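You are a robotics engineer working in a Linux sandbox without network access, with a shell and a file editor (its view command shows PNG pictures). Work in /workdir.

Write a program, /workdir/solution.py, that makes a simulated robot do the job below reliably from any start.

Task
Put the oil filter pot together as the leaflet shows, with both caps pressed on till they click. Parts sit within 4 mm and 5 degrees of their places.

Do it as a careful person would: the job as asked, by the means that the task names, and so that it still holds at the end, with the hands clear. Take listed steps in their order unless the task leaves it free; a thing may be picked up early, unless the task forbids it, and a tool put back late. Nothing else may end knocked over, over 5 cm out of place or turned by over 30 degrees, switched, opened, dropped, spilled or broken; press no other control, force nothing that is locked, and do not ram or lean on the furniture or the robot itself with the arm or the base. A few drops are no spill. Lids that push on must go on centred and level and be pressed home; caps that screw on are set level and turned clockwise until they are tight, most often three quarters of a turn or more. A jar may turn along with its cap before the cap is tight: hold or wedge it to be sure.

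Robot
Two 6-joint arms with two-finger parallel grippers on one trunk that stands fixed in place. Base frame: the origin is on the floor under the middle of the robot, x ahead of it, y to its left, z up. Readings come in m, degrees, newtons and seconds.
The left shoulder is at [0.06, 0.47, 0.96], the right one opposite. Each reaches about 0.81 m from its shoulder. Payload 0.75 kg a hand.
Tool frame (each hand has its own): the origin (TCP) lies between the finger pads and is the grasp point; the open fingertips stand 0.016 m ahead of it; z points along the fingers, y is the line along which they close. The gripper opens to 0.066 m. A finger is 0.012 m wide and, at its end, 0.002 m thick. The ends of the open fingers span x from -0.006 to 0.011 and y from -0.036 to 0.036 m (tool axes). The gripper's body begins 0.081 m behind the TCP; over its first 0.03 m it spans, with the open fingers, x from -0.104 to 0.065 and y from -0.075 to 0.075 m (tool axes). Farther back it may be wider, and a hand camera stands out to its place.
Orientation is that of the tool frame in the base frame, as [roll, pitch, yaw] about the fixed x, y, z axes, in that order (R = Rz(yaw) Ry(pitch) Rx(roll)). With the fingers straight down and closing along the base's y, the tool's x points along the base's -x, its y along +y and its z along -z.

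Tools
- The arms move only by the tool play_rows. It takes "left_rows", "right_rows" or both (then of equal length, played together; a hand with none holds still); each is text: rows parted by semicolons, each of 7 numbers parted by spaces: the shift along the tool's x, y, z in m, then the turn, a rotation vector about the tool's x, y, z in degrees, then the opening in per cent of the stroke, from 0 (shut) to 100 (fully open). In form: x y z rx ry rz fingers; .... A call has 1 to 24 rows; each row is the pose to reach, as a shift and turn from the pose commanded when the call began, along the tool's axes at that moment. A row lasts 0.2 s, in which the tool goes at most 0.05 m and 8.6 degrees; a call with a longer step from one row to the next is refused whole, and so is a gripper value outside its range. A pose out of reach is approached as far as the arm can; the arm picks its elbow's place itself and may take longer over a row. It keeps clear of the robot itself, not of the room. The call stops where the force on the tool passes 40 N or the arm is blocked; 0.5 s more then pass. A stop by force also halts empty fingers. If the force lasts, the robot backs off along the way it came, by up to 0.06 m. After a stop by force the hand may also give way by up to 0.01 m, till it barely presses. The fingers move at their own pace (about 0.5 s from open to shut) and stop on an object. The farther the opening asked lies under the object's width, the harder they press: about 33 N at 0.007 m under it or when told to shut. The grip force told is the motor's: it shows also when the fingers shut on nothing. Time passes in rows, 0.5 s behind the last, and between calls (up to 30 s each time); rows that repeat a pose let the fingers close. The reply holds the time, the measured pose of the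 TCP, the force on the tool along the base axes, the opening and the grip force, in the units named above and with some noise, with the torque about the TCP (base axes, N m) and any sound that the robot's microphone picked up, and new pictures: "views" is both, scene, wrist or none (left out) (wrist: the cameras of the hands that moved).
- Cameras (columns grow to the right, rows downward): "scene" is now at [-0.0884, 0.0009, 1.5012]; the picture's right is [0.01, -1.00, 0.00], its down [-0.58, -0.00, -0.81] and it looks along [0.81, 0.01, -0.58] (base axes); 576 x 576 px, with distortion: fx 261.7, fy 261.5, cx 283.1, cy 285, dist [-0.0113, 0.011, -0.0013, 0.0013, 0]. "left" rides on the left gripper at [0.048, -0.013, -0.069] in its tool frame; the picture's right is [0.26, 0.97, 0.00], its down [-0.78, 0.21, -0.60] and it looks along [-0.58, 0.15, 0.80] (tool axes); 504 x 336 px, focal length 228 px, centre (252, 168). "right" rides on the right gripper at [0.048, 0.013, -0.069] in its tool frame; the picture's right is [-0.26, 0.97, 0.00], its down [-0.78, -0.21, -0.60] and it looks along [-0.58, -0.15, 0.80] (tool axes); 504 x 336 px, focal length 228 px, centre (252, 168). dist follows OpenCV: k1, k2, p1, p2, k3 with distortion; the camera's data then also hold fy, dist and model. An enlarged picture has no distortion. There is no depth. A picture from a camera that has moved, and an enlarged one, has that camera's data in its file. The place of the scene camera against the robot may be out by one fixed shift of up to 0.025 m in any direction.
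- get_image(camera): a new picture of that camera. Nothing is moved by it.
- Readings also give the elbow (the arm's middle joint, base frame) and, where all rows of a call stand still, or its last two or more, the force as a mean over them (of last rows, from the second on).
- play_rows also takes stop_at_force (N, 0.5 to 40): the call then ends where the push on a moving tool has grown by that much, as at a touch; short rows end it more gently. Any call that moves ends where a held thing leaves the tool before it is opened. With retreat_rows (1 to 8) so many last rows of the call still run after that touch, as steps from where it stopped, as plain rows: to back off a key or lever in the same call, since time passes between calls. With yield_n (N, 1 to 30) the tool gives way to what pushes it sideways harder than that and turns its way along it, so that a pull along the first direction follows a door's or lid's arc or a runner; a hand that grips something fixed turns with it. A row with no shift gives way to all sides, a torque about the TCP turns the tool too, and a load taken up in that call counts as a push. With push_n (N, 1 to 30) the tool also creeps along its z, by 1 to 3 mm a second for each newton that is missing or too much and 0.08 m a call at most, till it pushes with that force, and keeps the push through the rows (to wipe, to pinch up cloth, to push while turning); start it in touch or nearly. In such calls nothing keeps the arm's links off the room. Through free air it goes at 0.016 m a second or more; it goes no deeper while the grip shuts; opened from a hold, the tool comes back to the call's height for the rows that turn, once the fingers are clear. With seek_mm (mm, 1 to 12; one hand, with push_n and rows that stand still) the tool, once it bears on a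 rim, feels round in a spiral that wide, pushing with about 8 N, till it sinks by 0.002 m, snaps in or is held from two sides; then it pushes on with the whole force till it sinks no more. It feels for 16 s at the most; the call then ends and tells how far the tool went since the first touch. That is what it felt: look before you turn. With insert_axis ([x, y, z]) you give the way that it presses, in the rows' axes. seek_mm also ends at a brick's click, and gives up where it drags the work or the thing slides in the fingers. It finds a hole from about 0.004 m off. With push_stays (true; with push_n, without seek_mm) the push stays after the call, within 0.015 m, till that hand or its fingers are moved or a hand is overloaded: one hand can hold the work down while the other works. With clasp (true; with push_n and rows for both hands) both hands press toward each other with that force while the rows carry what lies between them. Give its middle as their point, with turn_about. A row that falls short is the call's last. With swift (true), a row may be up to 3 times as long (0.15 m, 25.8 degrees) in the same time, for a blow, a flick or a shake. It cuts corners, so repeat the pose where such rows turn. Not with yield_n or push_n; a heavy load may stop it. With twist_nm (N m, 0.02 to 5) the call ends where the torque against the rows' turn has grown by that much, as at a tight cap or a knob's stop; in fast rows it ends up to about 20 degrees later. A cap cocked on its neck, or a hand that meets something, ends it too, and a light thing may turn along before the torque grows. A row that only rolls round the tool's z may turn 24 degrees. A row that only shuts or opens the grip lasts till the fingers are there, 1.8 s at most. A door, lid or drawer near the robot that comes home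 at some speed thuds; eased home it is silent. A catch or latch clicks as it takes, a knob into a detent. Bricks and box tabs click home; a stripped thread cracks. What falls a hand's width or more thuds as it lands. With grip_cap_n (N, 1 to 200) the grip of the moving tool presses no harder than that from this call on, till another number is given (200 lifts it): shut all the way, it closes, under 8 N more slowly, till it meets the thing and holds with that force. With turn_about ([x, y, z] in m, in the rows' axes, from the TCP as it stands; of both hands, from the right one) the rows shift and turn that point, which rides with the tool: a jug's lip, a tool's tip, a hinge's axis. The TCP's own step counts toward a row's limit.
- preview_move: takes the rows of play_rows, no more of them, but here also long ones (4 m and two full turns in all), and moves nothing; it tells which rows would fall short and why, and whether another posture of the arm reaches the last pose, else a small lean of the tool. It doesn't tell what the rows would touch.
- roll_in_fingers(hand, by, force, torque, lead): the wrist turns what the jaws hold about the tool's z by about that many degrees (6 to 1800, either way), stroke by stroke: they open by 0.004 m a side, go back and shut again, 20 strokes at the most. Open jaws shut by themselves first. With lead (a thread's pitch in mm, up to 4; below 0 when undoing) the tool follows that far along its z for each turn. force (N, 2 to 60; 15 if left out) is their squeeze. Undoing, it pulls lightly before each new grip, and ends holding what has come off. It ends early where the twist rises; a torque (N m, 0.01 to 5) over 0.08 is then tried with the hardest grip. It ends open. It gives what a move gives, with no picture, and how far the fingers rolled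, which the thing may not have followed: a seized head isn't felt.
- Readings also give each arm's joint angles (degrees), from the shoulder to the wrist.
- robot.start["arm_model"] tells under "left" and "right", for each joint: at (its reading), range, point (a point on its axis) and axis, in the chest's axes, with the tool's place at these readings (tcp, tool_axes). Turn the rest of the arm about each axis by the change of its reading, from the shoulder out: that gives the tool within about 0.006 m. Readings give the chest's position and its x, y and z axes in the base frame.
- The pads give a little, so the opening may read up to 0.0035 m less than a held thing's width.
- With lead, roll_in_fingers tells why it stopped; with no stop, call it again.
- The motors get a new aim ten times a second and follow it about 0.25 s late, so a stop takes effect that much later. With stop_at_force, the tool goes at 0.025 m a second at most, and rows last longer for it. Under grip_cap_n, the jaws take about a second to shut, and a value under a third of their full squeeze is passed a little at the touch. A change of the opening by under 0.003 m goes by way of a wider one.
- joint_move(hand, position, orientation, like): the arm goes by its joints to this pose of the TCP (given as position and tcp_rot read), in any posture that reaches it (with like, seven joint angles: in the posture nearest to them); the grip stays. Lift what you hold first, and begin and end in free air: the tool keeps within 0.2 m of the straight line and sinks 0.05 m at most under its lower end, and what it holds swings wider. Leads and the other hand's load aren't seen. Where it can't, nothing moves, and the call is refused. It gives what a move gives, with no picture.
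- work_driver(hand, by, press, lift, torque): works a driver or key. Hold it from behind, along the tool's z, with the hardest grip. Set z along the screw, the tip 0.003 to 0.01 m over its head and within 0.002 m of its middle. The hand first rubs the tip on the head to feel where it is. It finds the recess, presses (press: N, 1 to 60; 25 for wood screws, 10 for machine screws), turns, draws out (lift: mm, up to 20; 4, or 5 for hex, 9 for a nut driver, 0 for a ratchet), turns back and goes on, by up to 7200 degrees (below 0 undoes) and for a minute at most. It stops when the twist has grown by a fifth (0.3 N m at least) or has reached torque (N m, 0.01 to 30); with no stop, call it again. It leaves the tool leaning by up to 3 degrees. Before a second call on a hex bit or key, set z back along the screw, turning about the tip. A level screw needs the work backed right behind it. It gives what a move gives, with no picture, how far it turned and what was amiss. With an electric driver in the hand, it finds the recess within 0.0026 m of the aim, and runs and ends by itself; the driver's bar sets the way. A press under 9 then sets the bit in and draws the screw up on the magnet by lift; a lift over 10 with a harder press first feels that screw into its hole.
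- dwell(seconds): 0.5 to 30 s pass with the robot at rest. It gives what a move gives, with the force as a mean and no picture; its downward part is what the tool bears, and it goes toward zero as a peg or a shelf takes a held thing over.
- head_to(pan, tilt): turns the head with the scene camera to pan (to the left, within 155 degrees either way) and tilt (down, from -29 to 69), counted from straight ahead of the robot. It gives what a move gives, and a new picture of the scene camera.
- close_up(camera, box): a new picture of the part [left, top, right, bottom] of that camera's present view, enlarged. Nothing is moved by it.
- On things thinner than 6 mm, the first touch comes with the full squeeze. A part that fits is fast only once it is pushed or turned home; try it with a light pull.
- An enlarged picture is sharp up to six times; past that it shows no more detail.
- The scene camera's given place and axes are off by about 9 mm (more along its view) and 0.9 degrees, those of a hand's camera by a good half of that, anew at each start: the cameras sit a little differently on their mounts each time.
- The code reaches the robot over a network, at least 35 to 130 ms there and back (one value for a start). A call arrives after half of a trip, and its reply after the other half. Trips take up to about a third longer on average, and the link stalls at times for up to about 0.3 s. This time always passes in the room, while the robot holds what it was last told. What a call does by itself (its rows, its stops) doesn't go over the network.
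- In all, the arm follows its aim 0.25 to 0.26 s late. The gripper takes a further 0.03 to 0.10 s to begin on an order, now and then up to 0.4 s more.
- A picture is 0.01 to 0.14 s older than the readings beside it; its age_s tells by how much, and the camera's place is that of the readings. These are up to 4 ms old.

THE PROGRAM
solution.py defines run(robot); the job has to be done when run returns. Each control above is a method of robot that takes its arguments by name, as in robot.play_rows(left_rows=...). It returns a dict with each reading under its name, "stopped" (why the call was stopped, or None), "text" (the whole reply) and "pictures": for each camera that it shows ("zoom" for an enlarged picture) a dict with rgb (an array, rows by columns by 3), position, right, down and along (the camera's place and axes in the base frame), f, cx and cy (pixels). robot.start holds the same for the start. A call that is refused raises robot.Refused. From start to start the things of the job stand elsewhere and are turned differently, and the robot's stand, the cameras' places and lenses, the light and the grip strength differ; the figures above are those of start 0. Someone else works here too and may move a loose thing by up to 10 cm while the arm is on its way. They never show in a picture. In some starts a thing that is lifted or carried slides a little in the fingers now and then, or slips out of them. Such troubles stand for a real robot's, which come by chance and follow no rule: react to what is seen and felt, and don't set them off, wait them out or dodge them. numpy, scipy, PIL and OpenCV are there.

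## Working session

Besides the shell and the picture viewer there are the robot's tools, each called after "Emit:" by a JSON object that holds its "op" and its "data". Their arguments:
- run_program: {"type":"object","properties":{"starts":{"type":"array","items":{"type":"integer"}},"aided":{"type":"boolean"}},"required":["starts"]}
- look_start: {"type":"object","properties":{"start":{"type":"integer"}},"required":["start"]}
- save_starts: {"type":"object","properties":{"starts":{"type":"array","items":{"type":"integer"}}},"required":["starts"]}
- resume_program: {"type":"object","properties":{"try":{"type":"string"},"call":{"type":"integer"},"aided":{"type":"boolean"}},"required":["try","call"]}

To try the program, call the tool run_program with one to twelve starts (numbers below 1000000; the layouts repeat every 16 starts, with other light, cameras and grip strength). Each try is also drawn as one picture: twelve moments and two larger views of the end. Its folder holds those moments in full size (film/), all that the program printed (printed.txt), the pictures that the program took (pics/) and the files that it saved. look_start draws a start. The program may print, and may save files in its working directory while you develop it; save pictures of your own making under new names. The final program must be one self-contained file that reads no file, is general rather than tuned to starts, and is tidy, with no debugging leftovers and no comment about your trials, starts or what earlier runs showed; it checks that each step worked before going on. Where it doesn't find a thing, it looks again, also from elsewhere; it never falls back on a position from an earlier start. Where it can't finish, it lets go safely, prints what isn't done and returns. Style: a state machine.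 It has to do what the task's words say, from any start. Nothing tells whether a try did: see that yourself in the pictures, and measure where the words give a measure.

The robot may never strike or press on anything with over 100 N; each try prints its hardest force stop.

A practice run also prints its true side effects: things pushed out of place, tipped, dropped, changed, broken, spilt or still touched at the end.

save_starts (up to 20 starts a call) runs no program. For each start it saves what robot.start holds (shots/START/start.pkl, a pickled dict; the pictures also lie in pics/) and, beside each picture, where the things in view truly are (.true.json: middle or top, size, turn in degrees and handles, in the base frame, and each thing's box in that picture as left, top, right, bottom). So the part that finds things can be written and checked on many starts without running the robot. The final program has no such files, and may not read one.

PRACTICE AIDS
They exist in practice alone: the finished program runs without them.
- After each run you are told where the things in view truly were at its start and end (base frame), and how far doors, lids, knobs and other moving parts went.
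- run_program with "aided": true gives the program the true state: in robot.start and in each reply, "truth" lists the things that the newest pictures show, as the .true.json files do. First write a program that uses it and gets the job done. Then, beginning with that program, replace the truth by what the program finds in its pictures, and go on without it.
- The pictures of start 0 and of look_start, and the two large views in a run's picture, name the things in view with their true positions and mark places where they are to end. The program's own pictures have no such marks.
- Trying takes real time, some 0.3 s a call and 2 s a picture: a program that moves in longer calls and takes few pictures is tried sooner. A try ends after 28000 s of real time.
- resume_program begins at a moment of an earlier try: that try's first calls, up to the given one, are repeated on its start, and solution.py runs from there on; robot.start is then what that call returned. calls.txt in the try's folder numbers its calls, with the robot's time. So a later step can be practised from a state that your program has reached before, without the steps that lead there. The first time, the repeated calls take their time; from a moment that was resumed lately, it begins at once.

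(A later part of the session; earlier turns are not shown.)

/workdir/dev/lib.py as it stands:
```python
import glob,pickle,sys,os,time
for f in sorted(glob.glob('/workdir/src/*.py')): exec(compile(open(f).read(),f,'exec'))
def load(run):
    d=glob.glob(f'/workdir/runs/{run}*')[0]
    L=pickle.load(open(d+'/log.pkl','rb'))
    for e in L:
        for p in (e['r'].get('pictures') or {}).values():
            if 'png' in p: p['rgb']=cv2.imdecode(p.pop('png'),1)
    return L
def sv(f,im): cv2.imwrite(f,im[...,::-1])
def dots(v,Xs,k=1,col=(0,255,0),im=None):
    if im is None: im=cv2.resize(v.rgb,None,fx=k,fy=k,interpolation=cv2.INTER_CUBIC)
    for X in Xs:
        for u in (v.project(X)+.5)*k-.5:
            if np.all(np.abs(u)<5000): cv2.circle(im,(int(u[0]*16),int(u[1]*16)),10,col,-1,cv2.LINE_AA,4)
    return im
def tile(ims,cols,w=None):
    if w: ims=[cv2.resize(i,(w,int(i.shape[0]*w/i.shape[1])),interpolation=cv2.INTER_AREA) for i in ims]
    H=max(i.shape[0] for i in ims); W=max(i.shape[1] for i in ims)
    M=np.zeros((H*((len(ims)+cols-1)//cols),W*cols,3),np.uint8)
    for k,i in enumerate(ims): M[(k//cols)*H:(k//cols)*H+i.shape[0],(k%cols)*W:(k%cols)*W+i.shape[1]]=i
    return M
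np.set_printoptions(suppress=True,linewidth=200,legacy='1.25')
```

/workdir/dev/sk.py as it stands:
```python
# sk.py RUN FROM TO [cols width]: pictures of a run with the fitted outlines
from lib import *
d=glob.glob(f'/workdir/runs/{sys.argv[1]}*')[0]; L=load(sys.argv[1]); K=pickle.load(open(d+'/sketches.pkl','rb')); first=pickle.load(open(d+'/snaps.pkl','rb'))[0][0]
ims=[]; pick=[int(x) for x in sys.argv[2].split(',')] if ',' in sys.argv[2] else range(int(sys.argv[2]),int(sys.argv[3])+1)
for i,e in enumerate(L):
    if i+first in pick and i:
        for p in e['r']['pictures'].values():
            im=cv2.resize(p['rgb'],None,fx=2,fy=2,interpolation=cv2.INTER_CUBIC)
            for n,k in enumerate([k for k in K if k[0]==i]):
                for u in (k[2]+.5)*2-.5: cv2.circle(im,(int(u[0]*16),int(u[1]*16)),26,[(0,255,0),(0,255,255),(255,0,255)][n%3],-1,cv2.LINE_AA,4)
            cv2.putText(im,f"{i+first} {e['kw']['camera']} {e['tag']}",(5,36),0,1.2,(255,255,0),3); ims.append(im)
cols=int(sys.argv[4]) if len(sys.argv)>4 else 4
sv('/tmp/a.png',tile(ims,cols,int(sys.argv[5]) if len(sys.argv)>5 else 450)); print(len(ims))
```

```bash
cd /workdir; cat runs/015_start11/notes.txt | cut -c1-330; cd dev; python3 sk.py 015 99 180 5 400
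```

```text
98 == choose 0s cpu 1
98 PLAN cartridge left True 2.9
98 == approach 1s cpu 2
98 travel left 2 -7
101 seen [(0.81, 1.0, array([-1.9,  2.7,  0.9,  1.7,  1.6]))]
101 refined 0.8 [-1.9  2.7  1.   1.7  1.6]
101 == grasp 21s cpu 4
104 down None [-0.1  1.   2.3] [ 0.6 -0.2  1.5]
105 gap 0.0518 [0.2 1.4 2. ]
106 lifted 0.0518 None
106 == carry 38s cpu 4
106 observer 46 0.26 [ 0.23  0.1  -0.13]
106 travel right 1 21
107 travel left 3 2
110 == align 72s cpu 5
111    left cartridge sup 0.75 seen 0.83 [-0.  -0.6 -0.4 -0.2  0.8]
111    left bowl sup 0.86 seen 0.45 [ 0.9 -1.3 -1.7 -0.   0.3]
112    right cartridge sup 0.58 seen 0.72 [ 2.1  4.3  1.3 -0.5 -0.3]
112    right bowl sup 0.83 seen 0.77 [1.2 2.7 1.  0.1 0.2]
112 align [-1.8 -0.1 -9.4] 0.3
121    left cartridge sup 0.73 seen 0.83 [-0.2 -0.5  0.  -0.2  0.7]
121    left bowl sup 0.86 seen 0.44 [ 0.1 -0.1  0.1 -0.1  0. ]
122    right cartridge sup 0.59 seen 0.71 [ 1.1  4.1  2.2 -0.1 -0.8]
122    right bowl sup 0.84 seen 0.75 [-0.   3.8  2.9  0.  -0. ]
122 align [ 1.3 -0.4 -1. ] 0.2
123 == insert 112s cpu 8
124 off [ 1.6 -0.9  1.1]
125 inserted None 85.4 87.50000000000001 [ 4.5 -4.9  1.8] None [ 0.1  0.2 -2.1]
125 == release 120s cpu 8
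130 == choose 128s cpu 8
130 PLAN clamp cap left True 1.9
130 == approach 129s cpu 9
130 travel left 3 3
132 seen [(0.89, 1.0, array([ 0.1,  2.9,  0.5,  0.8, -1.1]))]
132 refined 0.89 [ 0.2  2.9  0.5  0.8 -1.2]
132 == grasp 139s cpu 10
136 down None [-0.2  1.   1.1] [ 6.1 -0.9  0.1]
137 gap 0.0329 [0.  2.1 1.3]
138 lifted 0.0329 None
138 == carry 151s cpu 10
138 observer 46 0.27 [ 0.23  0.1  -0.14]
138 travel left 2 4
139 == align 161s cpu 10
140    left clamp cap sup 0.84 seen 0.70 [-0.5  0.9  0.2 -0.3 -0.6]
140    left bowl sup 0.88 seen 0.47 [ 1.7 -2.  -1.8 -0.2  0.4]
141    right clamp cap sup 0.79 seen 0.67 [-0.6  4.4  1.4  0.9 -4.4]
141    right bowl sup 0.84 seen 0.88 [1.2 2.1 1.2 0.1 0.2]
141 align [  2.4   2.9 -14.4] 3.4
150    left clamp cap sup 0.90 seen 0.70 [-0.5  0.3  1.6 -0.3  1. ]
150    left bowl sup 0.90 seen 0.47 [-0.3 -0.1 -0.2  0.  -0.2]
151    right clamp cap sup 0.71 seen 0.59 [-4.4  1.7  5.4 -1.9 -1.2]
151    right bowl sup 0.87 seen 0.79 [-0.4  4.   2.7  0.2 -0.4]
151 align [ 1.4 -1.1 -1.8] 0.8
152 == insert 215s cpu 14
153 off [ 0.8 -1.6 -2.4]
154 inserted None 98.6 91.5 [ 6.  -7.1  6.2] None [-0.7 -0.1  7.2]
154 == press 235s cpu 14
154 time_s: 276.1
left_position: [0.4095, 0.1169, 1.0441]
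left_tcp_rot: [177.0, -1.1, 96.4]
left_ft_force: [6.0, -7.1, 6.2]
left_ft_torque: [0.14, 0.06, -0.01]
left_finger_gap: 0.0329
left_finger_force: 32.5
left_joint angles: [46.5, 29.1, 0.0, 51.3, -3.1, 98.7, -37.6]
left_elbow: [0.1962, 0.3271, 1.1931]
right_position: [0.2508, 0.0381, 1.1448]
right_tcp_rot: [179.2, 39.3, -147.4]
right_ft_force: [0.5, 0.7, 1.1]
right_ft_torque: [0.01, -0.06, -0.06]
right_finger_gap: 0.0659
right_finger_force: 0.0
right_joint angles: [78.9, 19.4, 0.0, 55.8, -27.5, 76.4, 45.7]
right_elbow: [0.0901, -0.3171, 1.223]
left joints allow a turn about the tool's z of: [130.0, -210.0]
chest position: [0.0, -0.0, 0.9599]
chest axes: [[1.0, 0.0, 0.0], [0.0, 1.0, 0.0], [0.0, 0.0, 1.0]]
head pan, tilt: [12.3, 50.2] ['stopped', 'text', 'time_s', 'left_position', 'left_tcp_rot', 'left_ft_force', 'left_ft_torque', 'left_finger_gap', 'left_finger_force', 'left_joint angles', 'left_elbow', 'right_position', 'right_tcp_rot', 'right_ft_force', 'right_ft_torque', 'right_finger_gap', 'right_finger_force', 'right_joint a
155 press 98.6 [ 5.4 -5.5  7.5] 0.0329 [-0.9 -0.1  2.1]
156 press 98.6 [ 4.8 -4.9  7.8] 0.0329 [-1.   0.1  2.1]
158 press 98.5 [ 1.6 -2.7  7.1] 0.0329 [-1.   0.2  2.1]
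159 press 98.4 [ 3.9 -3.1 10.3] 0.0329 [-1.   0.3  2. ]
161 press 97.6 [ 4.1 -5.  12.8] 0.0329 [-0.8  0.8  1.1]
162 press 97.6 [ 3.8 -4.7 13.2] 0.0329 [-0.8  0.7  1.1]
164 press 97.6 [ 6.4 -4.5 14.4] 0.0329 [-0.9  0.9  1.2]
165 press 97.6 [ 0.9 -1.3 12.6] 0.0329 [-0.9  0.9  1.2]
166 time_s: 285.9
left_position: [0.4094, 0.1181, 1.0428]
left_tcp_rot: [176.3, 0.4, 95.9]
left_ft_force: [0.9, -1.3, 12.6]
left_ft_torque: [0.07, 0.19, 0.0]
left_finger_gap: 0.0329
left_finger_force: 33.0
left_joint angles: [46.3, 27.1, 0.0, 54.8, -2.8, 95.5, -38.2]
left_elbow: [0.191, 0.3332, 1.2]
right_position: [0.2508, 0.038, 1.1452]
right_tcp_rot: [179.2, 39.3, -147.5]
right_ft_force: [0.3, -0.1, 0.0]
right_ft_torque: [0.0, 0.0, 0.03]
right_finger_gap: 0.0659
right_finger_force: 0.0
right_joint angles: [78.9, 19.4, 0.0, 55.8, -27.5, 76.4, 45.7]
right_elbow: [0.0901, -0.3171, 1.223]
left joints allow a turn about the tool's z of: [130.0, -210.0]
chest position: [-0.0001, -0.0001, 0.9599]
chest axes: [[1.0, 0.0, 0.0001], [0.0, 1.0, 0.0001], [-0.0001, -0.0001, 1.0]]
head pan, tilt: [12.3, 50.2] ['stopped', 'text', 'time_s', 'left_position', 'left_tcp_rot', 'left_ft_force', 'left_ft_torque', 'left_finger_gap', 'left_finger_force', 'left_joint angles', 'left_elbow', 'right_position', 'right_tcp_rot', 'right_ft_force', 'right_ft_torque', 'right_finger_gap', 'right_finger_force', 'right_joint a
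166 == release 275s cpu 14
171 == choose 288s cpu 14
171 PLAN strainer left True 3.0
171 == approach 290s cpu 16
171 travel left 2 0
173 seen [(0.94, 0.71, array([-0.1, -2.9, -2.3, -0.2,  0.4]))]
173 refined 0.95 [-0.1 -2.9 -2.3 -0.2  0.4]
173 == grasp 300s cpu 17
181 down None [ 8.6 74.6 84.6] [ 0.1 -1.1  1.5]
182 gap 0.0 [ 8.5 74.6 83.6]
183 lifted 0.0 None
183 == carry 313s cpu 17
183 observer 11 0.08 [ 0.29  0.13 -0.17]
183 travel right 1 3
184 travel left 2 -22
186 == align 339s cpu 18
187    left strainer sup 0.11 seen 0.86 [ 1.  -1.6  0.6 -1.2 -0.7]
187    left bowl sup 0.00 seen 0.00 [-4.2  2.7 -0.4  0.8  1.3]
188    right strainer sup 0.19 seen 1.00 [-19.   -4.1  -4.8  -1.8   2.2]
188    right bowl sup 0.95 seen 0.37 [-0.6  2.7  3.4  0.5 -0.3]
188 align [ 1.2 -5.1  3.8] 1.8
197    left strainer sup 0.12 seen 0.87 [ 2.4  0.3 -0.8  0.6 -1.8]
197    left bowl sup 0.46 seen 0.05 [-0.9  1.7 -0.5 -0.5 -0.2]
198    right strainer sup 0.17 seen 1.00 [-1.3 -2.5 -5.1 -1.3 -0.2]
198    right bowl sup 0.94 seen 0.27 [-0.3  1.2  2.   0.2 -0.2]
198 align [ 0.1 -0.2  8.7] 1.3
206 == insert 383s cpu 21
207 off [ 2.5  0.  -5.5]
208 inserted stopped in row 4 (left hand): the force on the tool changed by as much as was asked; the commanded pose now lies on the row's line, as far along as the tool got 129.5 109 [-6.7  4.4 -4.7] None [ 0.   1.5 20.6]
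208 == release 387s cpu 21
213 == choose 395s cpu 21
213 PLAN lid right True 6.7
213 == approach 396s cpu 22
213 travel right 1 16
215 seen [(0.76, 0.47, array([ 0.8, -0.8, -0.2,  0.5,  2.6]))]
215 refined 0.76 [ 0.8 -0.8 -0.2  0.5  2.6]
215 == grasp 403s cpu 23
218 down None [ 0.1 -0.6  2.5] [-0.2 -0.6  1.2]
219 gap 0.0289 [-0.1 -0.8  1.9]
220 lifted 0.0289 None
220 == carry 421s cpu 23
220 observer 107 0.21 [ 0.18 -0.14 -0.07]
220 travel left 1 21
221 travel right 2 0
222 == align 444s cpu 24
223    right lid sup 0.63 seen 0.47 [ 1.7 -0.1  0.  -0.7  0.8]
223    right strainer sup 0.00 seen 0.00 [0. 0. 0. 0. 0.]
224    left lid sup 0.74 seen 0.82 [-1.9 -4.  -3.6  1.4 -1.1]
224    left strainer sup 0.89 seen 0.08 [-0.9 -2.3 10.7 -0.8 -0.2]
224 align [-1.4 -7.6  0.5] 2.5
226    right lid sup 0.65 seen 0.51 [ 2.4  2.5 -0.5 -0.2  0.5]
226    right strainer sup 0.00 seen 0.00 [0. 0. 0. 0. 0.]
227    left lid sup 0.73 seen 0.82 [-3.4 -3.5 -3.7  1.7 -1.5]
227    left strainer sup 0.24 seen 0.39 [-4.7  3.9 -2.4 -0.3 -0.2]
227 align [-3.4 -2.   0. ] 0.4
228 == insert 464s cpu 27
229 off [ 0.2 -0.3  0.3]
230 inserted None 130.2 118.4 [4.5 7.4 3.4] None [-0.9 -1.6 11.4]
230 == release 475s cpu 27
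235 == choose 484s cpu 27
235 PLAN spout cap left True 7.7
235 == approach 486s cpu 28
235 travel left 1 10
237 seen [(0.52, 1.0, array([-7.3,  2.7, -0.8,  0.7,  2. ]))]
237 refined 0.45 [-5.5  3.3 -1.5 -1.   1.4]
237 == grasp 496s cpu 29
241 down None [ 0.6 -0.7 -0.8] [-1.  -0.4  1.4]
242 gap 0.0218 [ 0.6  0.  -1. ]
243 lifted 0.0218 None
243 == carry 510s cpu 29
243 observer 22 0.22 [ 0.07  0.18 -0.09]
243 travel left 3 -16
245 == align 538s cpu 31
246    left spout cap sup 0.73 seen 0.66 [ 0.8  2.2  0.1 -1.  -1.6]
246    left spout sup 0.00 seen 0.00 [0. 0. 0. 0. 0.]
247    right spout cap sup 0.53 seen 0.96 [-3.6 -6.1  2.5 -0.4 -0.7]
247    right spout sup 0.00 seen 0.00 [0. 0. 0. 0. 0.]
247 align [-1.5 -0.8 -8.1] 0.9
249    left spout cap sup 0.71 seen 0.66 [ 0.1 -0.1  0.1  0.1  0.2]
249    left spout sup 0.00 seen 0.00 [0. 0. 0. 0. 0.]
250    right spout cap sup 0.57 seen 0.79 [-2.5 -3.9  1.   0.6  0.3]
250    right spout sup 0.00 seen 0.00 [0. 0. 0. 0. 0.]
250 align [ 0.5  0.5 -0.2] 0.2
250 == insert 549s cpu 33
251 off [-0.  -0.5 -0.7]
252 inserted stopped in row 4 (left hand): the force on the tool changed by as much as was asked; the commanded pose now lies on the row's line, as far along as the tool got 116.7 97 [-2.4 -0.5 -0.1] None [-0.9  0.1 19.6]
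252 == press 557s cpu 33
252 time_s: 405.8
left_position: [0.401, 0.2265, 1.046]
left_tcp_rot: [-173.1, 50.1, 59.0]
left_ft_force: [-2.4, -0.5, -0.1]
left_ft_torque: [-0.06, -0.05, 0.08]
left_finger_gap: 0.0218
left_finger_force: 33.1
left_joint angles: [15.9, 20.5, 0.0, 78.5, 46.1, 102.2, -107.0]
left_elbow: [0.2151, 0.4258, 1.2201]
right_position: [0.393, 0.1036, 1.1309]
right_tcp_rot: [-179.3, 55.9, -119.0]
right_ft_force: [-1.4, -1.9, -2.2]
right_ft_torque: [0.06, -0.1, -0.02]
right_finger_gap: 0.0659
right_finger_force: 0.2
right_joint angles: [59.8, 30.3, 0.0, 49.3, 0.4, 44.5, -1.0]
right_elbow: [0.1618, -0.2949, 1.1891]
left joints allow a turn about the tool's z of: [60.0, -280.0]
chest position: [0.0, -0.0, 0.9599]
chest axes: [[1.0, 0.0, 0.0], [0.0, 1.0, 0.0], [0.0, 0.0, 1.0]]
head pan, tilt: [12.3, 50.2]
stopped in row 4 (left hand): the force on the tool changed by as much as was asked; the commanded pose now lies on the row's line, as far along as the tool got ['stopped', 'text', 'time_s', 'left_position', 'left_tcp_rot', 'left_ft_force', 'left_ft_torque', 'left_finger_gap', 'left_finger_force', 'left_joint angles', 'left_elbo
253 press 116.9 [-2.5  0.9 -0.3] 0.0218 [-1.9  0.6 14.9]
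254 press 116.6 [-2.9  1.9  2.4] 0.0218 [-1.7  0.6 14.6]
256 press 116.6 [0.2 1.3 6. ] 0.0218 [-1.5  0.4 14.6]
257 press 116.6 [2.8 1.2 9.4] 0.0218 [-0.9  0.2 14.5]
259 press 116.4 [ 1.8  0.6 10.7] 0.0218 [-0.4 -0.3 14.4]
260 press 115.4 [ 2.7  0.  12.7] 0.0218 [-0.7 -1.1 13.3]
262 press 115.1 [ 2.6  0.1 13.3] 0.0218 [-0.8 -1.6 13. ]
263 press 114.5 [ 1.4  1.1 14.2] 0.0218 [-1.2 -2.1 12.4]
264 time_s: 415.7
left_position: [0.4004, 0.2242, 1.0436]
left_tcp_rot: [-174.4, 50.9, 57.6]
left_ft_force: [1.4, 1.1, 14.2]
left_ft_torque: [0.0, 0.12, 0.0]
left_finger_gap: 0.0218
left_finger_force: 32.4
left_joint angles: [16.0, 20.6, 0.0, 79.1, 46.7, 101.6, -108.3]
left_elbow: [0.215, 0.425, 1.2201]
right_position: [0.3931, 0.1035, 1.1313]
right_tcp_rot: [-179.3, 55.9, -119.1]
right_ft_force: [-1.5, -3.2, -1.1]
right_ft_torque: [0.06, -0.08, 0.01]
right_finger_gap: 0.0659
right_finger_force: 0.2
right_joint angles: [59.8, 30.3, 0.0, 49.2, 0.4, 44.7, -1.0]
right_elbow: [0.1618, -0.2949, 1.1891]
left joints allow a turn about the tool's z of: [60.0, -280.0]
chest position: [-0.0002, -0.0001, 0.9599]
chest axes: [[1.0, 0.0, 0.0002], [0.0, 1.0, 0.0001], [-0.0002, -0.0001, 1.0]]
head pan, tilt: [12.3, 50.2] ['stopped', 'text', 'time_s', 'left_position', 'left_tcp_rot', 'left_ft_force', 'left_ft_torque', 'left_finger_gap', 'left_finger_force', 'left_joint angles', 'left_elbow', 'right_position', 'right_tcp_rot', 'right_ft_force', 'right_ft_torque', 'right_finger_gap', 'right_finger_force', 'right_joint a
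264 == release 608s cpu 34
269 == choose 620s cpu 34
269 == finish 620s cpu 34
269 travel left 1 3
270 travel right 1 3
19
```

View /tmp/a.png

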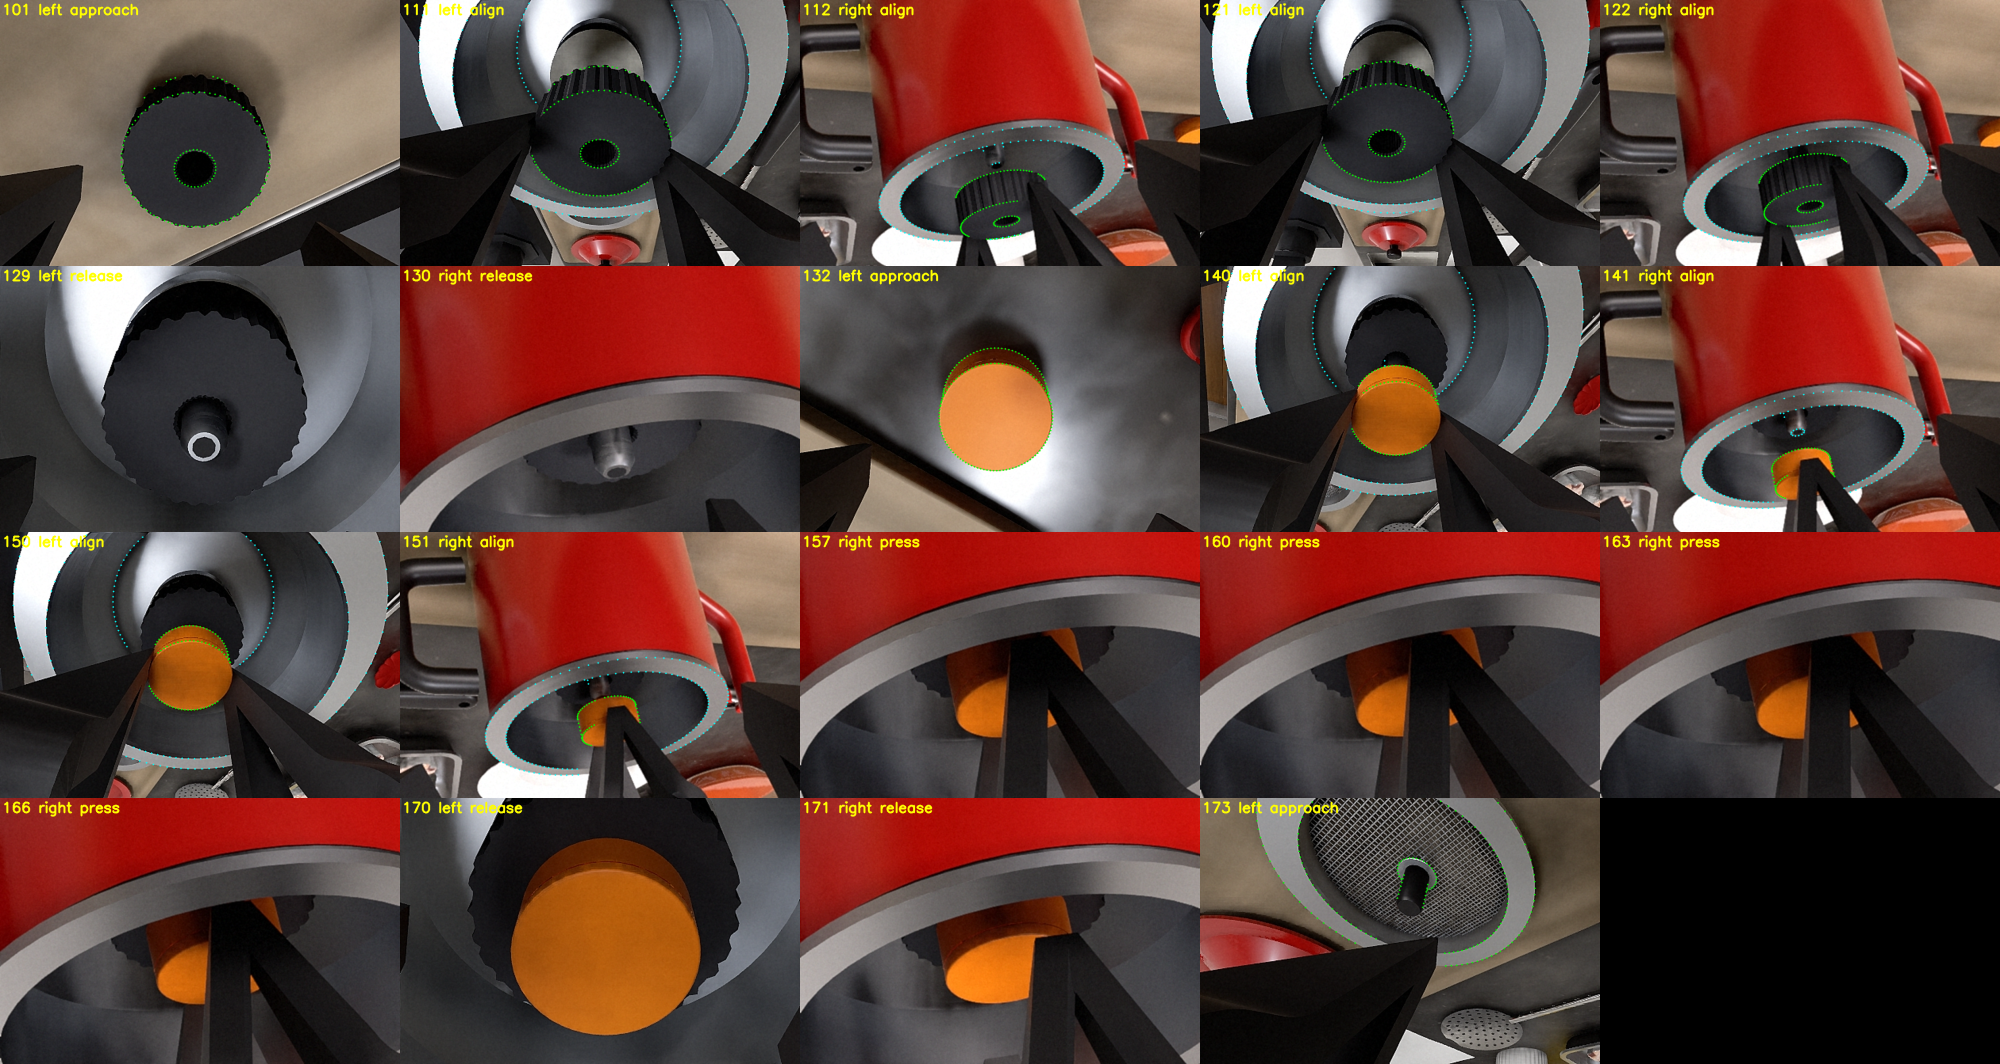

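```bash
cd /workdir/dev && python3 - <<'E'
from lib import *
L=load('015')
for c in list(range(172,178))+[181,184,185,186,208,209,210,230,244,245,252,265,266,267,270,271]:
    e=L[c-98]; r=e['r']
    if 'left_position' in r:
        extra=[l for l in r['text'].split('\n') if not l.startswith(('time_s','left_','right_','chest','head','left joints','right joints'))]
        print(c,e['name'],r['left_position'],r['left_joint angles'],r['left_ft_force'],'|',r['stopped'],extra)
print(set(k for e in L for k in e['r']))
E
python3 sk.py 015 187,188,213,215,223,224,234,235,237,246,247,249,250,255,258,261,264,268,269 0 5 400
```

```text
172 play_rows [0.3956, -0.025, 1.0406] [61.5, 37.5, 0.0, 41.7, -17.3, 79.6, 9.6] [-0.7, 1.7, 0.6] | None ['left hand out of reach, approached as far as the arm can: row 14 (row 14: the arm would meet the other arm; short by 0.021 m and 4.0 degrees)']
174 play_rows [0.3959, -0.0254, 1.0403] [61.5, 37.5, 0.0, 41.7, -17.3, 79.4, 9.7] [-0.1, -0.9, 2.1] | None ['left hand out of reach, approached as far as the arm can: row 1 (row 1: the arm would meet the other arm; short by 0.012 m and 2.0 degrees)']
175 play_rows [0.3961, -0.0254, 1.04] [61.5, 37.5, 0.0, 41.8, -17.3, 79.4, 9.7] [-0.2, 0.1, 1.9] | None ['left hand out of reach, approached as far as the arm can: row 1 (row 1: the arm would meet the other arm; short by 0.013 m and 2.0 degrees)']
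176 play_rows [0.3961, -0.0254, 1.0398] [61.5, 37.5, 0.0, 41.8, -17.3, 79.4, 9.7] [0.1, -0.3, 1.2] | None ['left hand out of reach, approached as far as the arm can: row 1 (row 1: the arm would meet the other arm; short by 0.012 m and 2.0 degrees)']
177 play_rows [0.3961, -0.0254, 1.0396] [61.5, 37.6, 0.0, 41.8, -17.3, 79.4, 9.7] [-0.2, 0.5, 1.6] | None ['left hand out of reach, approached as far as the arm can: row 1 (row 1: the arm would meet the other arm; short by 0.013 m and 2.0 degrees)']
181 play_rows [0.396, -0.0256, 1.039] [61.5, 37.6, 0.0, 41.9, -17.3, 79.4, 9.7] [0.1, -1.1, 1.5] | None ['left hand out of reach, approached as far as the arm can: row 1 (row 1: the arm would meet the other arm; short by 0.015 m and 1.0 degrees)']
184 play_rows [0.396, -0.0256, 1.0375] [61.5, 37.6, 0.0, 42.1, -17.3, 79.1, 9.7] [0.4, -0.1, 1.6] | None []
185 play_rows [0.4135, 0.1564, 1.1692] [34.6, 35.7, 0.0, 14.8, 20.2, 123.5, -72.6] [-2.2, 1.4, -0.9] | None []
186 play_rows [0.4284, 0.1689, 1.1542] [30.7, 38.2, 0.0, 14.4, 25.4, 124.7, -84.1] [4.0, -1.6, 0.9] | None []
208 play_rows [0.429, 0.1671, 1.1533] [31.6, 32.3, 0.0, 25.5, 21.5, 117.8, -88.3] [-6.7, 4.4, -4.7] | stopped in row 4 (left hand): the force on the tool changed by as much as was asked; the commanded pose now lies on the row's line, as far along as the tool got ["stopped in row 4 (left hand): the force on the tool changed by as much as was asked; the commanded pose now lies on the row's line, as far along as the tool got"]
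209 play_rows [0.4296, 0.1671, 1.1547] [31.6, 33.2, 0.0, 23.5, 21.6, 118.8, -87.9] [-1.1, 1.6, 0.3] | None []
210 play_rows [0.4268, 0.1662, 1.1583] [31.6, 35.9, 0.0, 17.5, 23.2, 122.4, -85.4] [5.2, -3.4, 1.9] | None []
230 play_rows [0.3016, 0.2156, 1.1212] [51.0, -30.3, 0.0, 120.0, -12.0, 41.8, 5.7] [1.6, -0.9, 0.0] | None []
244 play_rows [0.2808, 0.2404, 1.1053] [47.4, -4.9, 0.0, 87.2, -2.1, 101.4, -11.7] [-2.3, 3.1, -3.0] | None []
245 play_rows [0.4042, 0.2267, 1.0602] [15.8, 20.1, 0.0, 76.1, 46.2, 103.2, -105.6] [7.6, -1.4, 1.1] | None []
252 play_rows [0.401, 0.2265, 1.046] [15.9, 20.5, 0.0, 78.5, 46.1, 102.2, -107.0] [-2.4, -0.5, -0.1] | stopped in row 4 (left hand): the force on the tool changed by as much as was asked; the commanded pose now lies on the row's line, as far along as the tool got ["stopped in row 4 (left hand): the force on the tool changed by as much as was asked; the commanded pose now lies on the row's line, as far along as the tool got"]
265 play_rows [0.4009, 0.2272, 1.0347] [16.0, 21.2, 0.0, 79.5, 45.3, 101.4, -108.7] [0.5, 0.6, 1.8] | None []
266 play_rows [0.4005, 0.2268, 1.0645] [16.1, 20.3, 0.0, 75.1, 46.3, 105.0, -104.4] [0.4, 0.7, -3.1] | None ['heard: thud, thud']
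267 play_rows [0.4004, 0.2266, 1.065] [16.1, 20.2, 0.0, 75.1, 46.3, 105.0, -104.3] [1.6, -0.9, -2.0] | None []
270 play_rows [0.3267, 0.5061, 1.2846] [-37.3, -38.0, 0.0, 98.0, 43.3, 76.1, -47.3] [0.9, 1.4, 3.4] | None []
271 play_rows [0.3266, 0.5061, 1.2842] [-37.3, -38.1, 0.0, 98.2, 43.2, 76.0, -47.3] [0.8, 1.0, 2.9] | None []
{'left_tcp_rot', 'right_mean force', '2.63 times; it has an f, cx and cy of its own', 'right_finger_force', '1.25 times; it has an f, cx and cy of its own', 'left_finger_gap', 'stopped', 'left_position', 'left_ft_force', 'arm_model', '1.17 times; it has an f, cx and cy of its own', '2.33 times; it has an f, cx and cy of its own', 'left_finger_force', '3.11 times; it has an f, cx and cy of its own', 'left_joint angles', '2.55 times; it has an f, cx and cy of its own', '1.24 times; it has an f, cx and cy of its own', 'time_s', 'heard', 'head pan, tilt', '1.62 times; it has an f, cx and cy of its own', '1.20 times; it has an f, cx and cy of its own', "left joints allow a turn about the tool's z of", 'pictures', 'right_ft_torque', 'right_finger_gap', 'chest position', 'chest axes', '4.94 times; it has an f, cx and cy of its own', 'right_ft_force', 'left hand out of reach, approached as far as the arm can', '1.31 times; it has an f, cx and cy of its own', '2.15 times; it has an f, cx and cy of its own', '1.12 times; it has an f, cx and cy of its own', 'text', 'left_ft_torque', 'left_mean force', "right joints allow a turn about the tool's z of", 'right_elbow', '6.00 times; it has an f, cx and cy of its own', '1.91 times; it has an f, cx and cy of its own', 'taken', 'right_position', '3.23 times; it has an f, cx and cy of its own', '5.25 times; it has an f, cx and cy of its own', 'left_elbow', 'right_tcp_rot', '3.36 times; it has an f, cx and cy of its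 own', '2.90 times; it has an f, cx and cy of its own', '4.42 times; it has an f, cx and cy of its own', 'right_joint angles', '3.50 times; it has an f, cx and cy of its own', 'stopped in row 4 (left hand)'}
19
```

View /tmp/a.png

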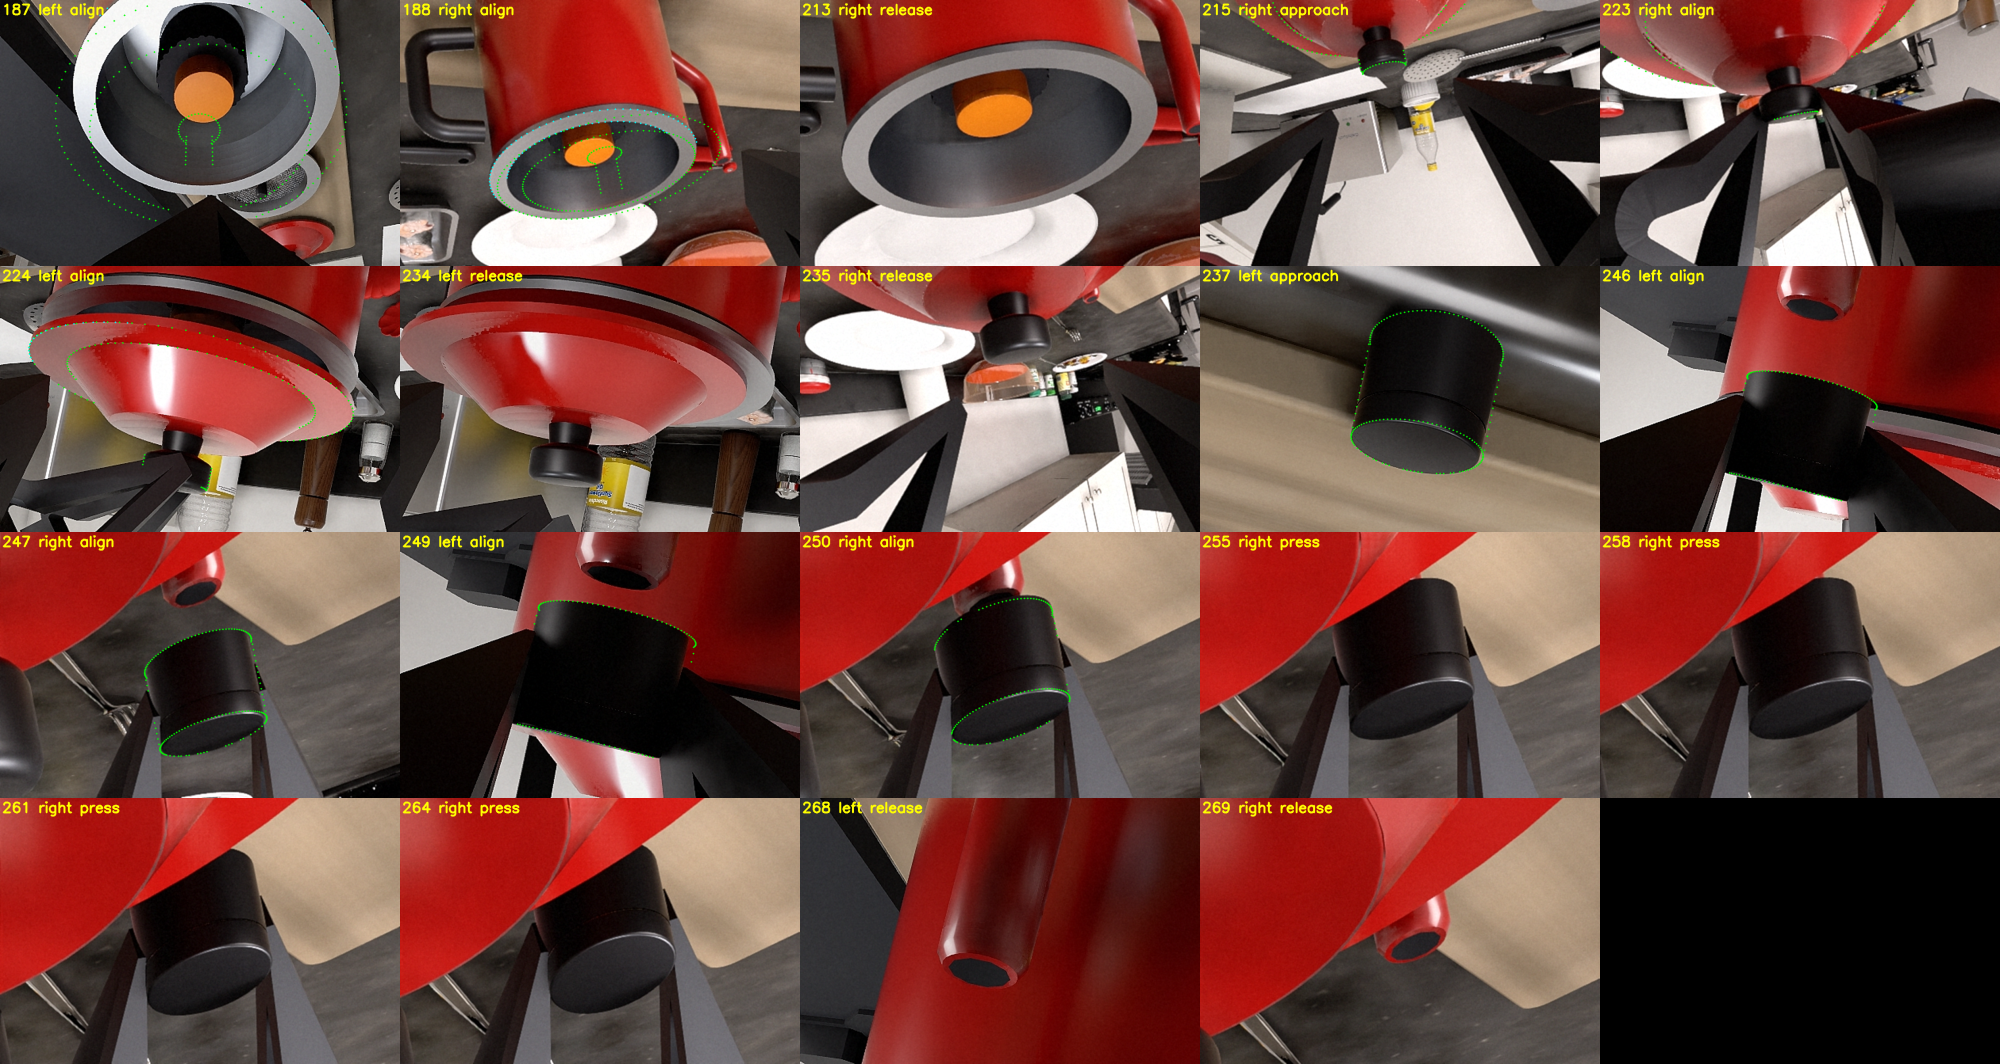

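View /workdir/runs/015_start11/film.png

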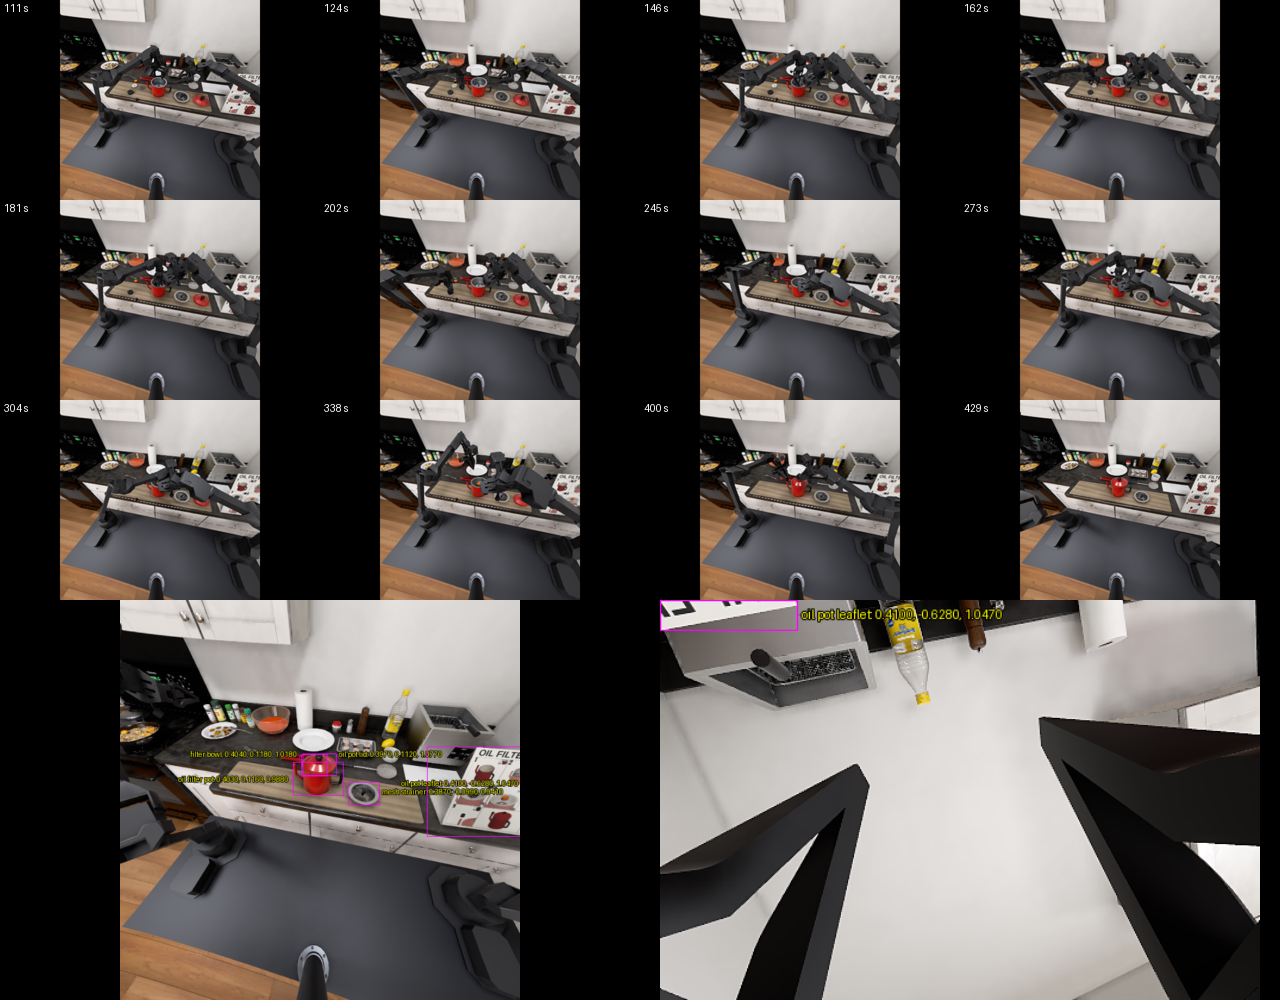

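```bash
cd /workdir/dev && python3 - <<'E'
from lib import *
L=load('015')
ims=[]
for c in (237,247,246,268,269,170):
    p=list(L[c-98]['r']['pictures'].values())[0]; im=p['rgb']
    im=(255*(im/255.)**.55).astype(np.uint8)
    ims.append(cv2.resize(im,None,fx=1.33,fy=1.33,interpolation=cv2.INTER_CUBIC)); print(c,p['f'])
sv('/tmp/a.png',tile(ims,3))
E
```

```text
237 796.4
247 1005.9
246 659.1
268 764.5
269 1194.6
170 735.1
```

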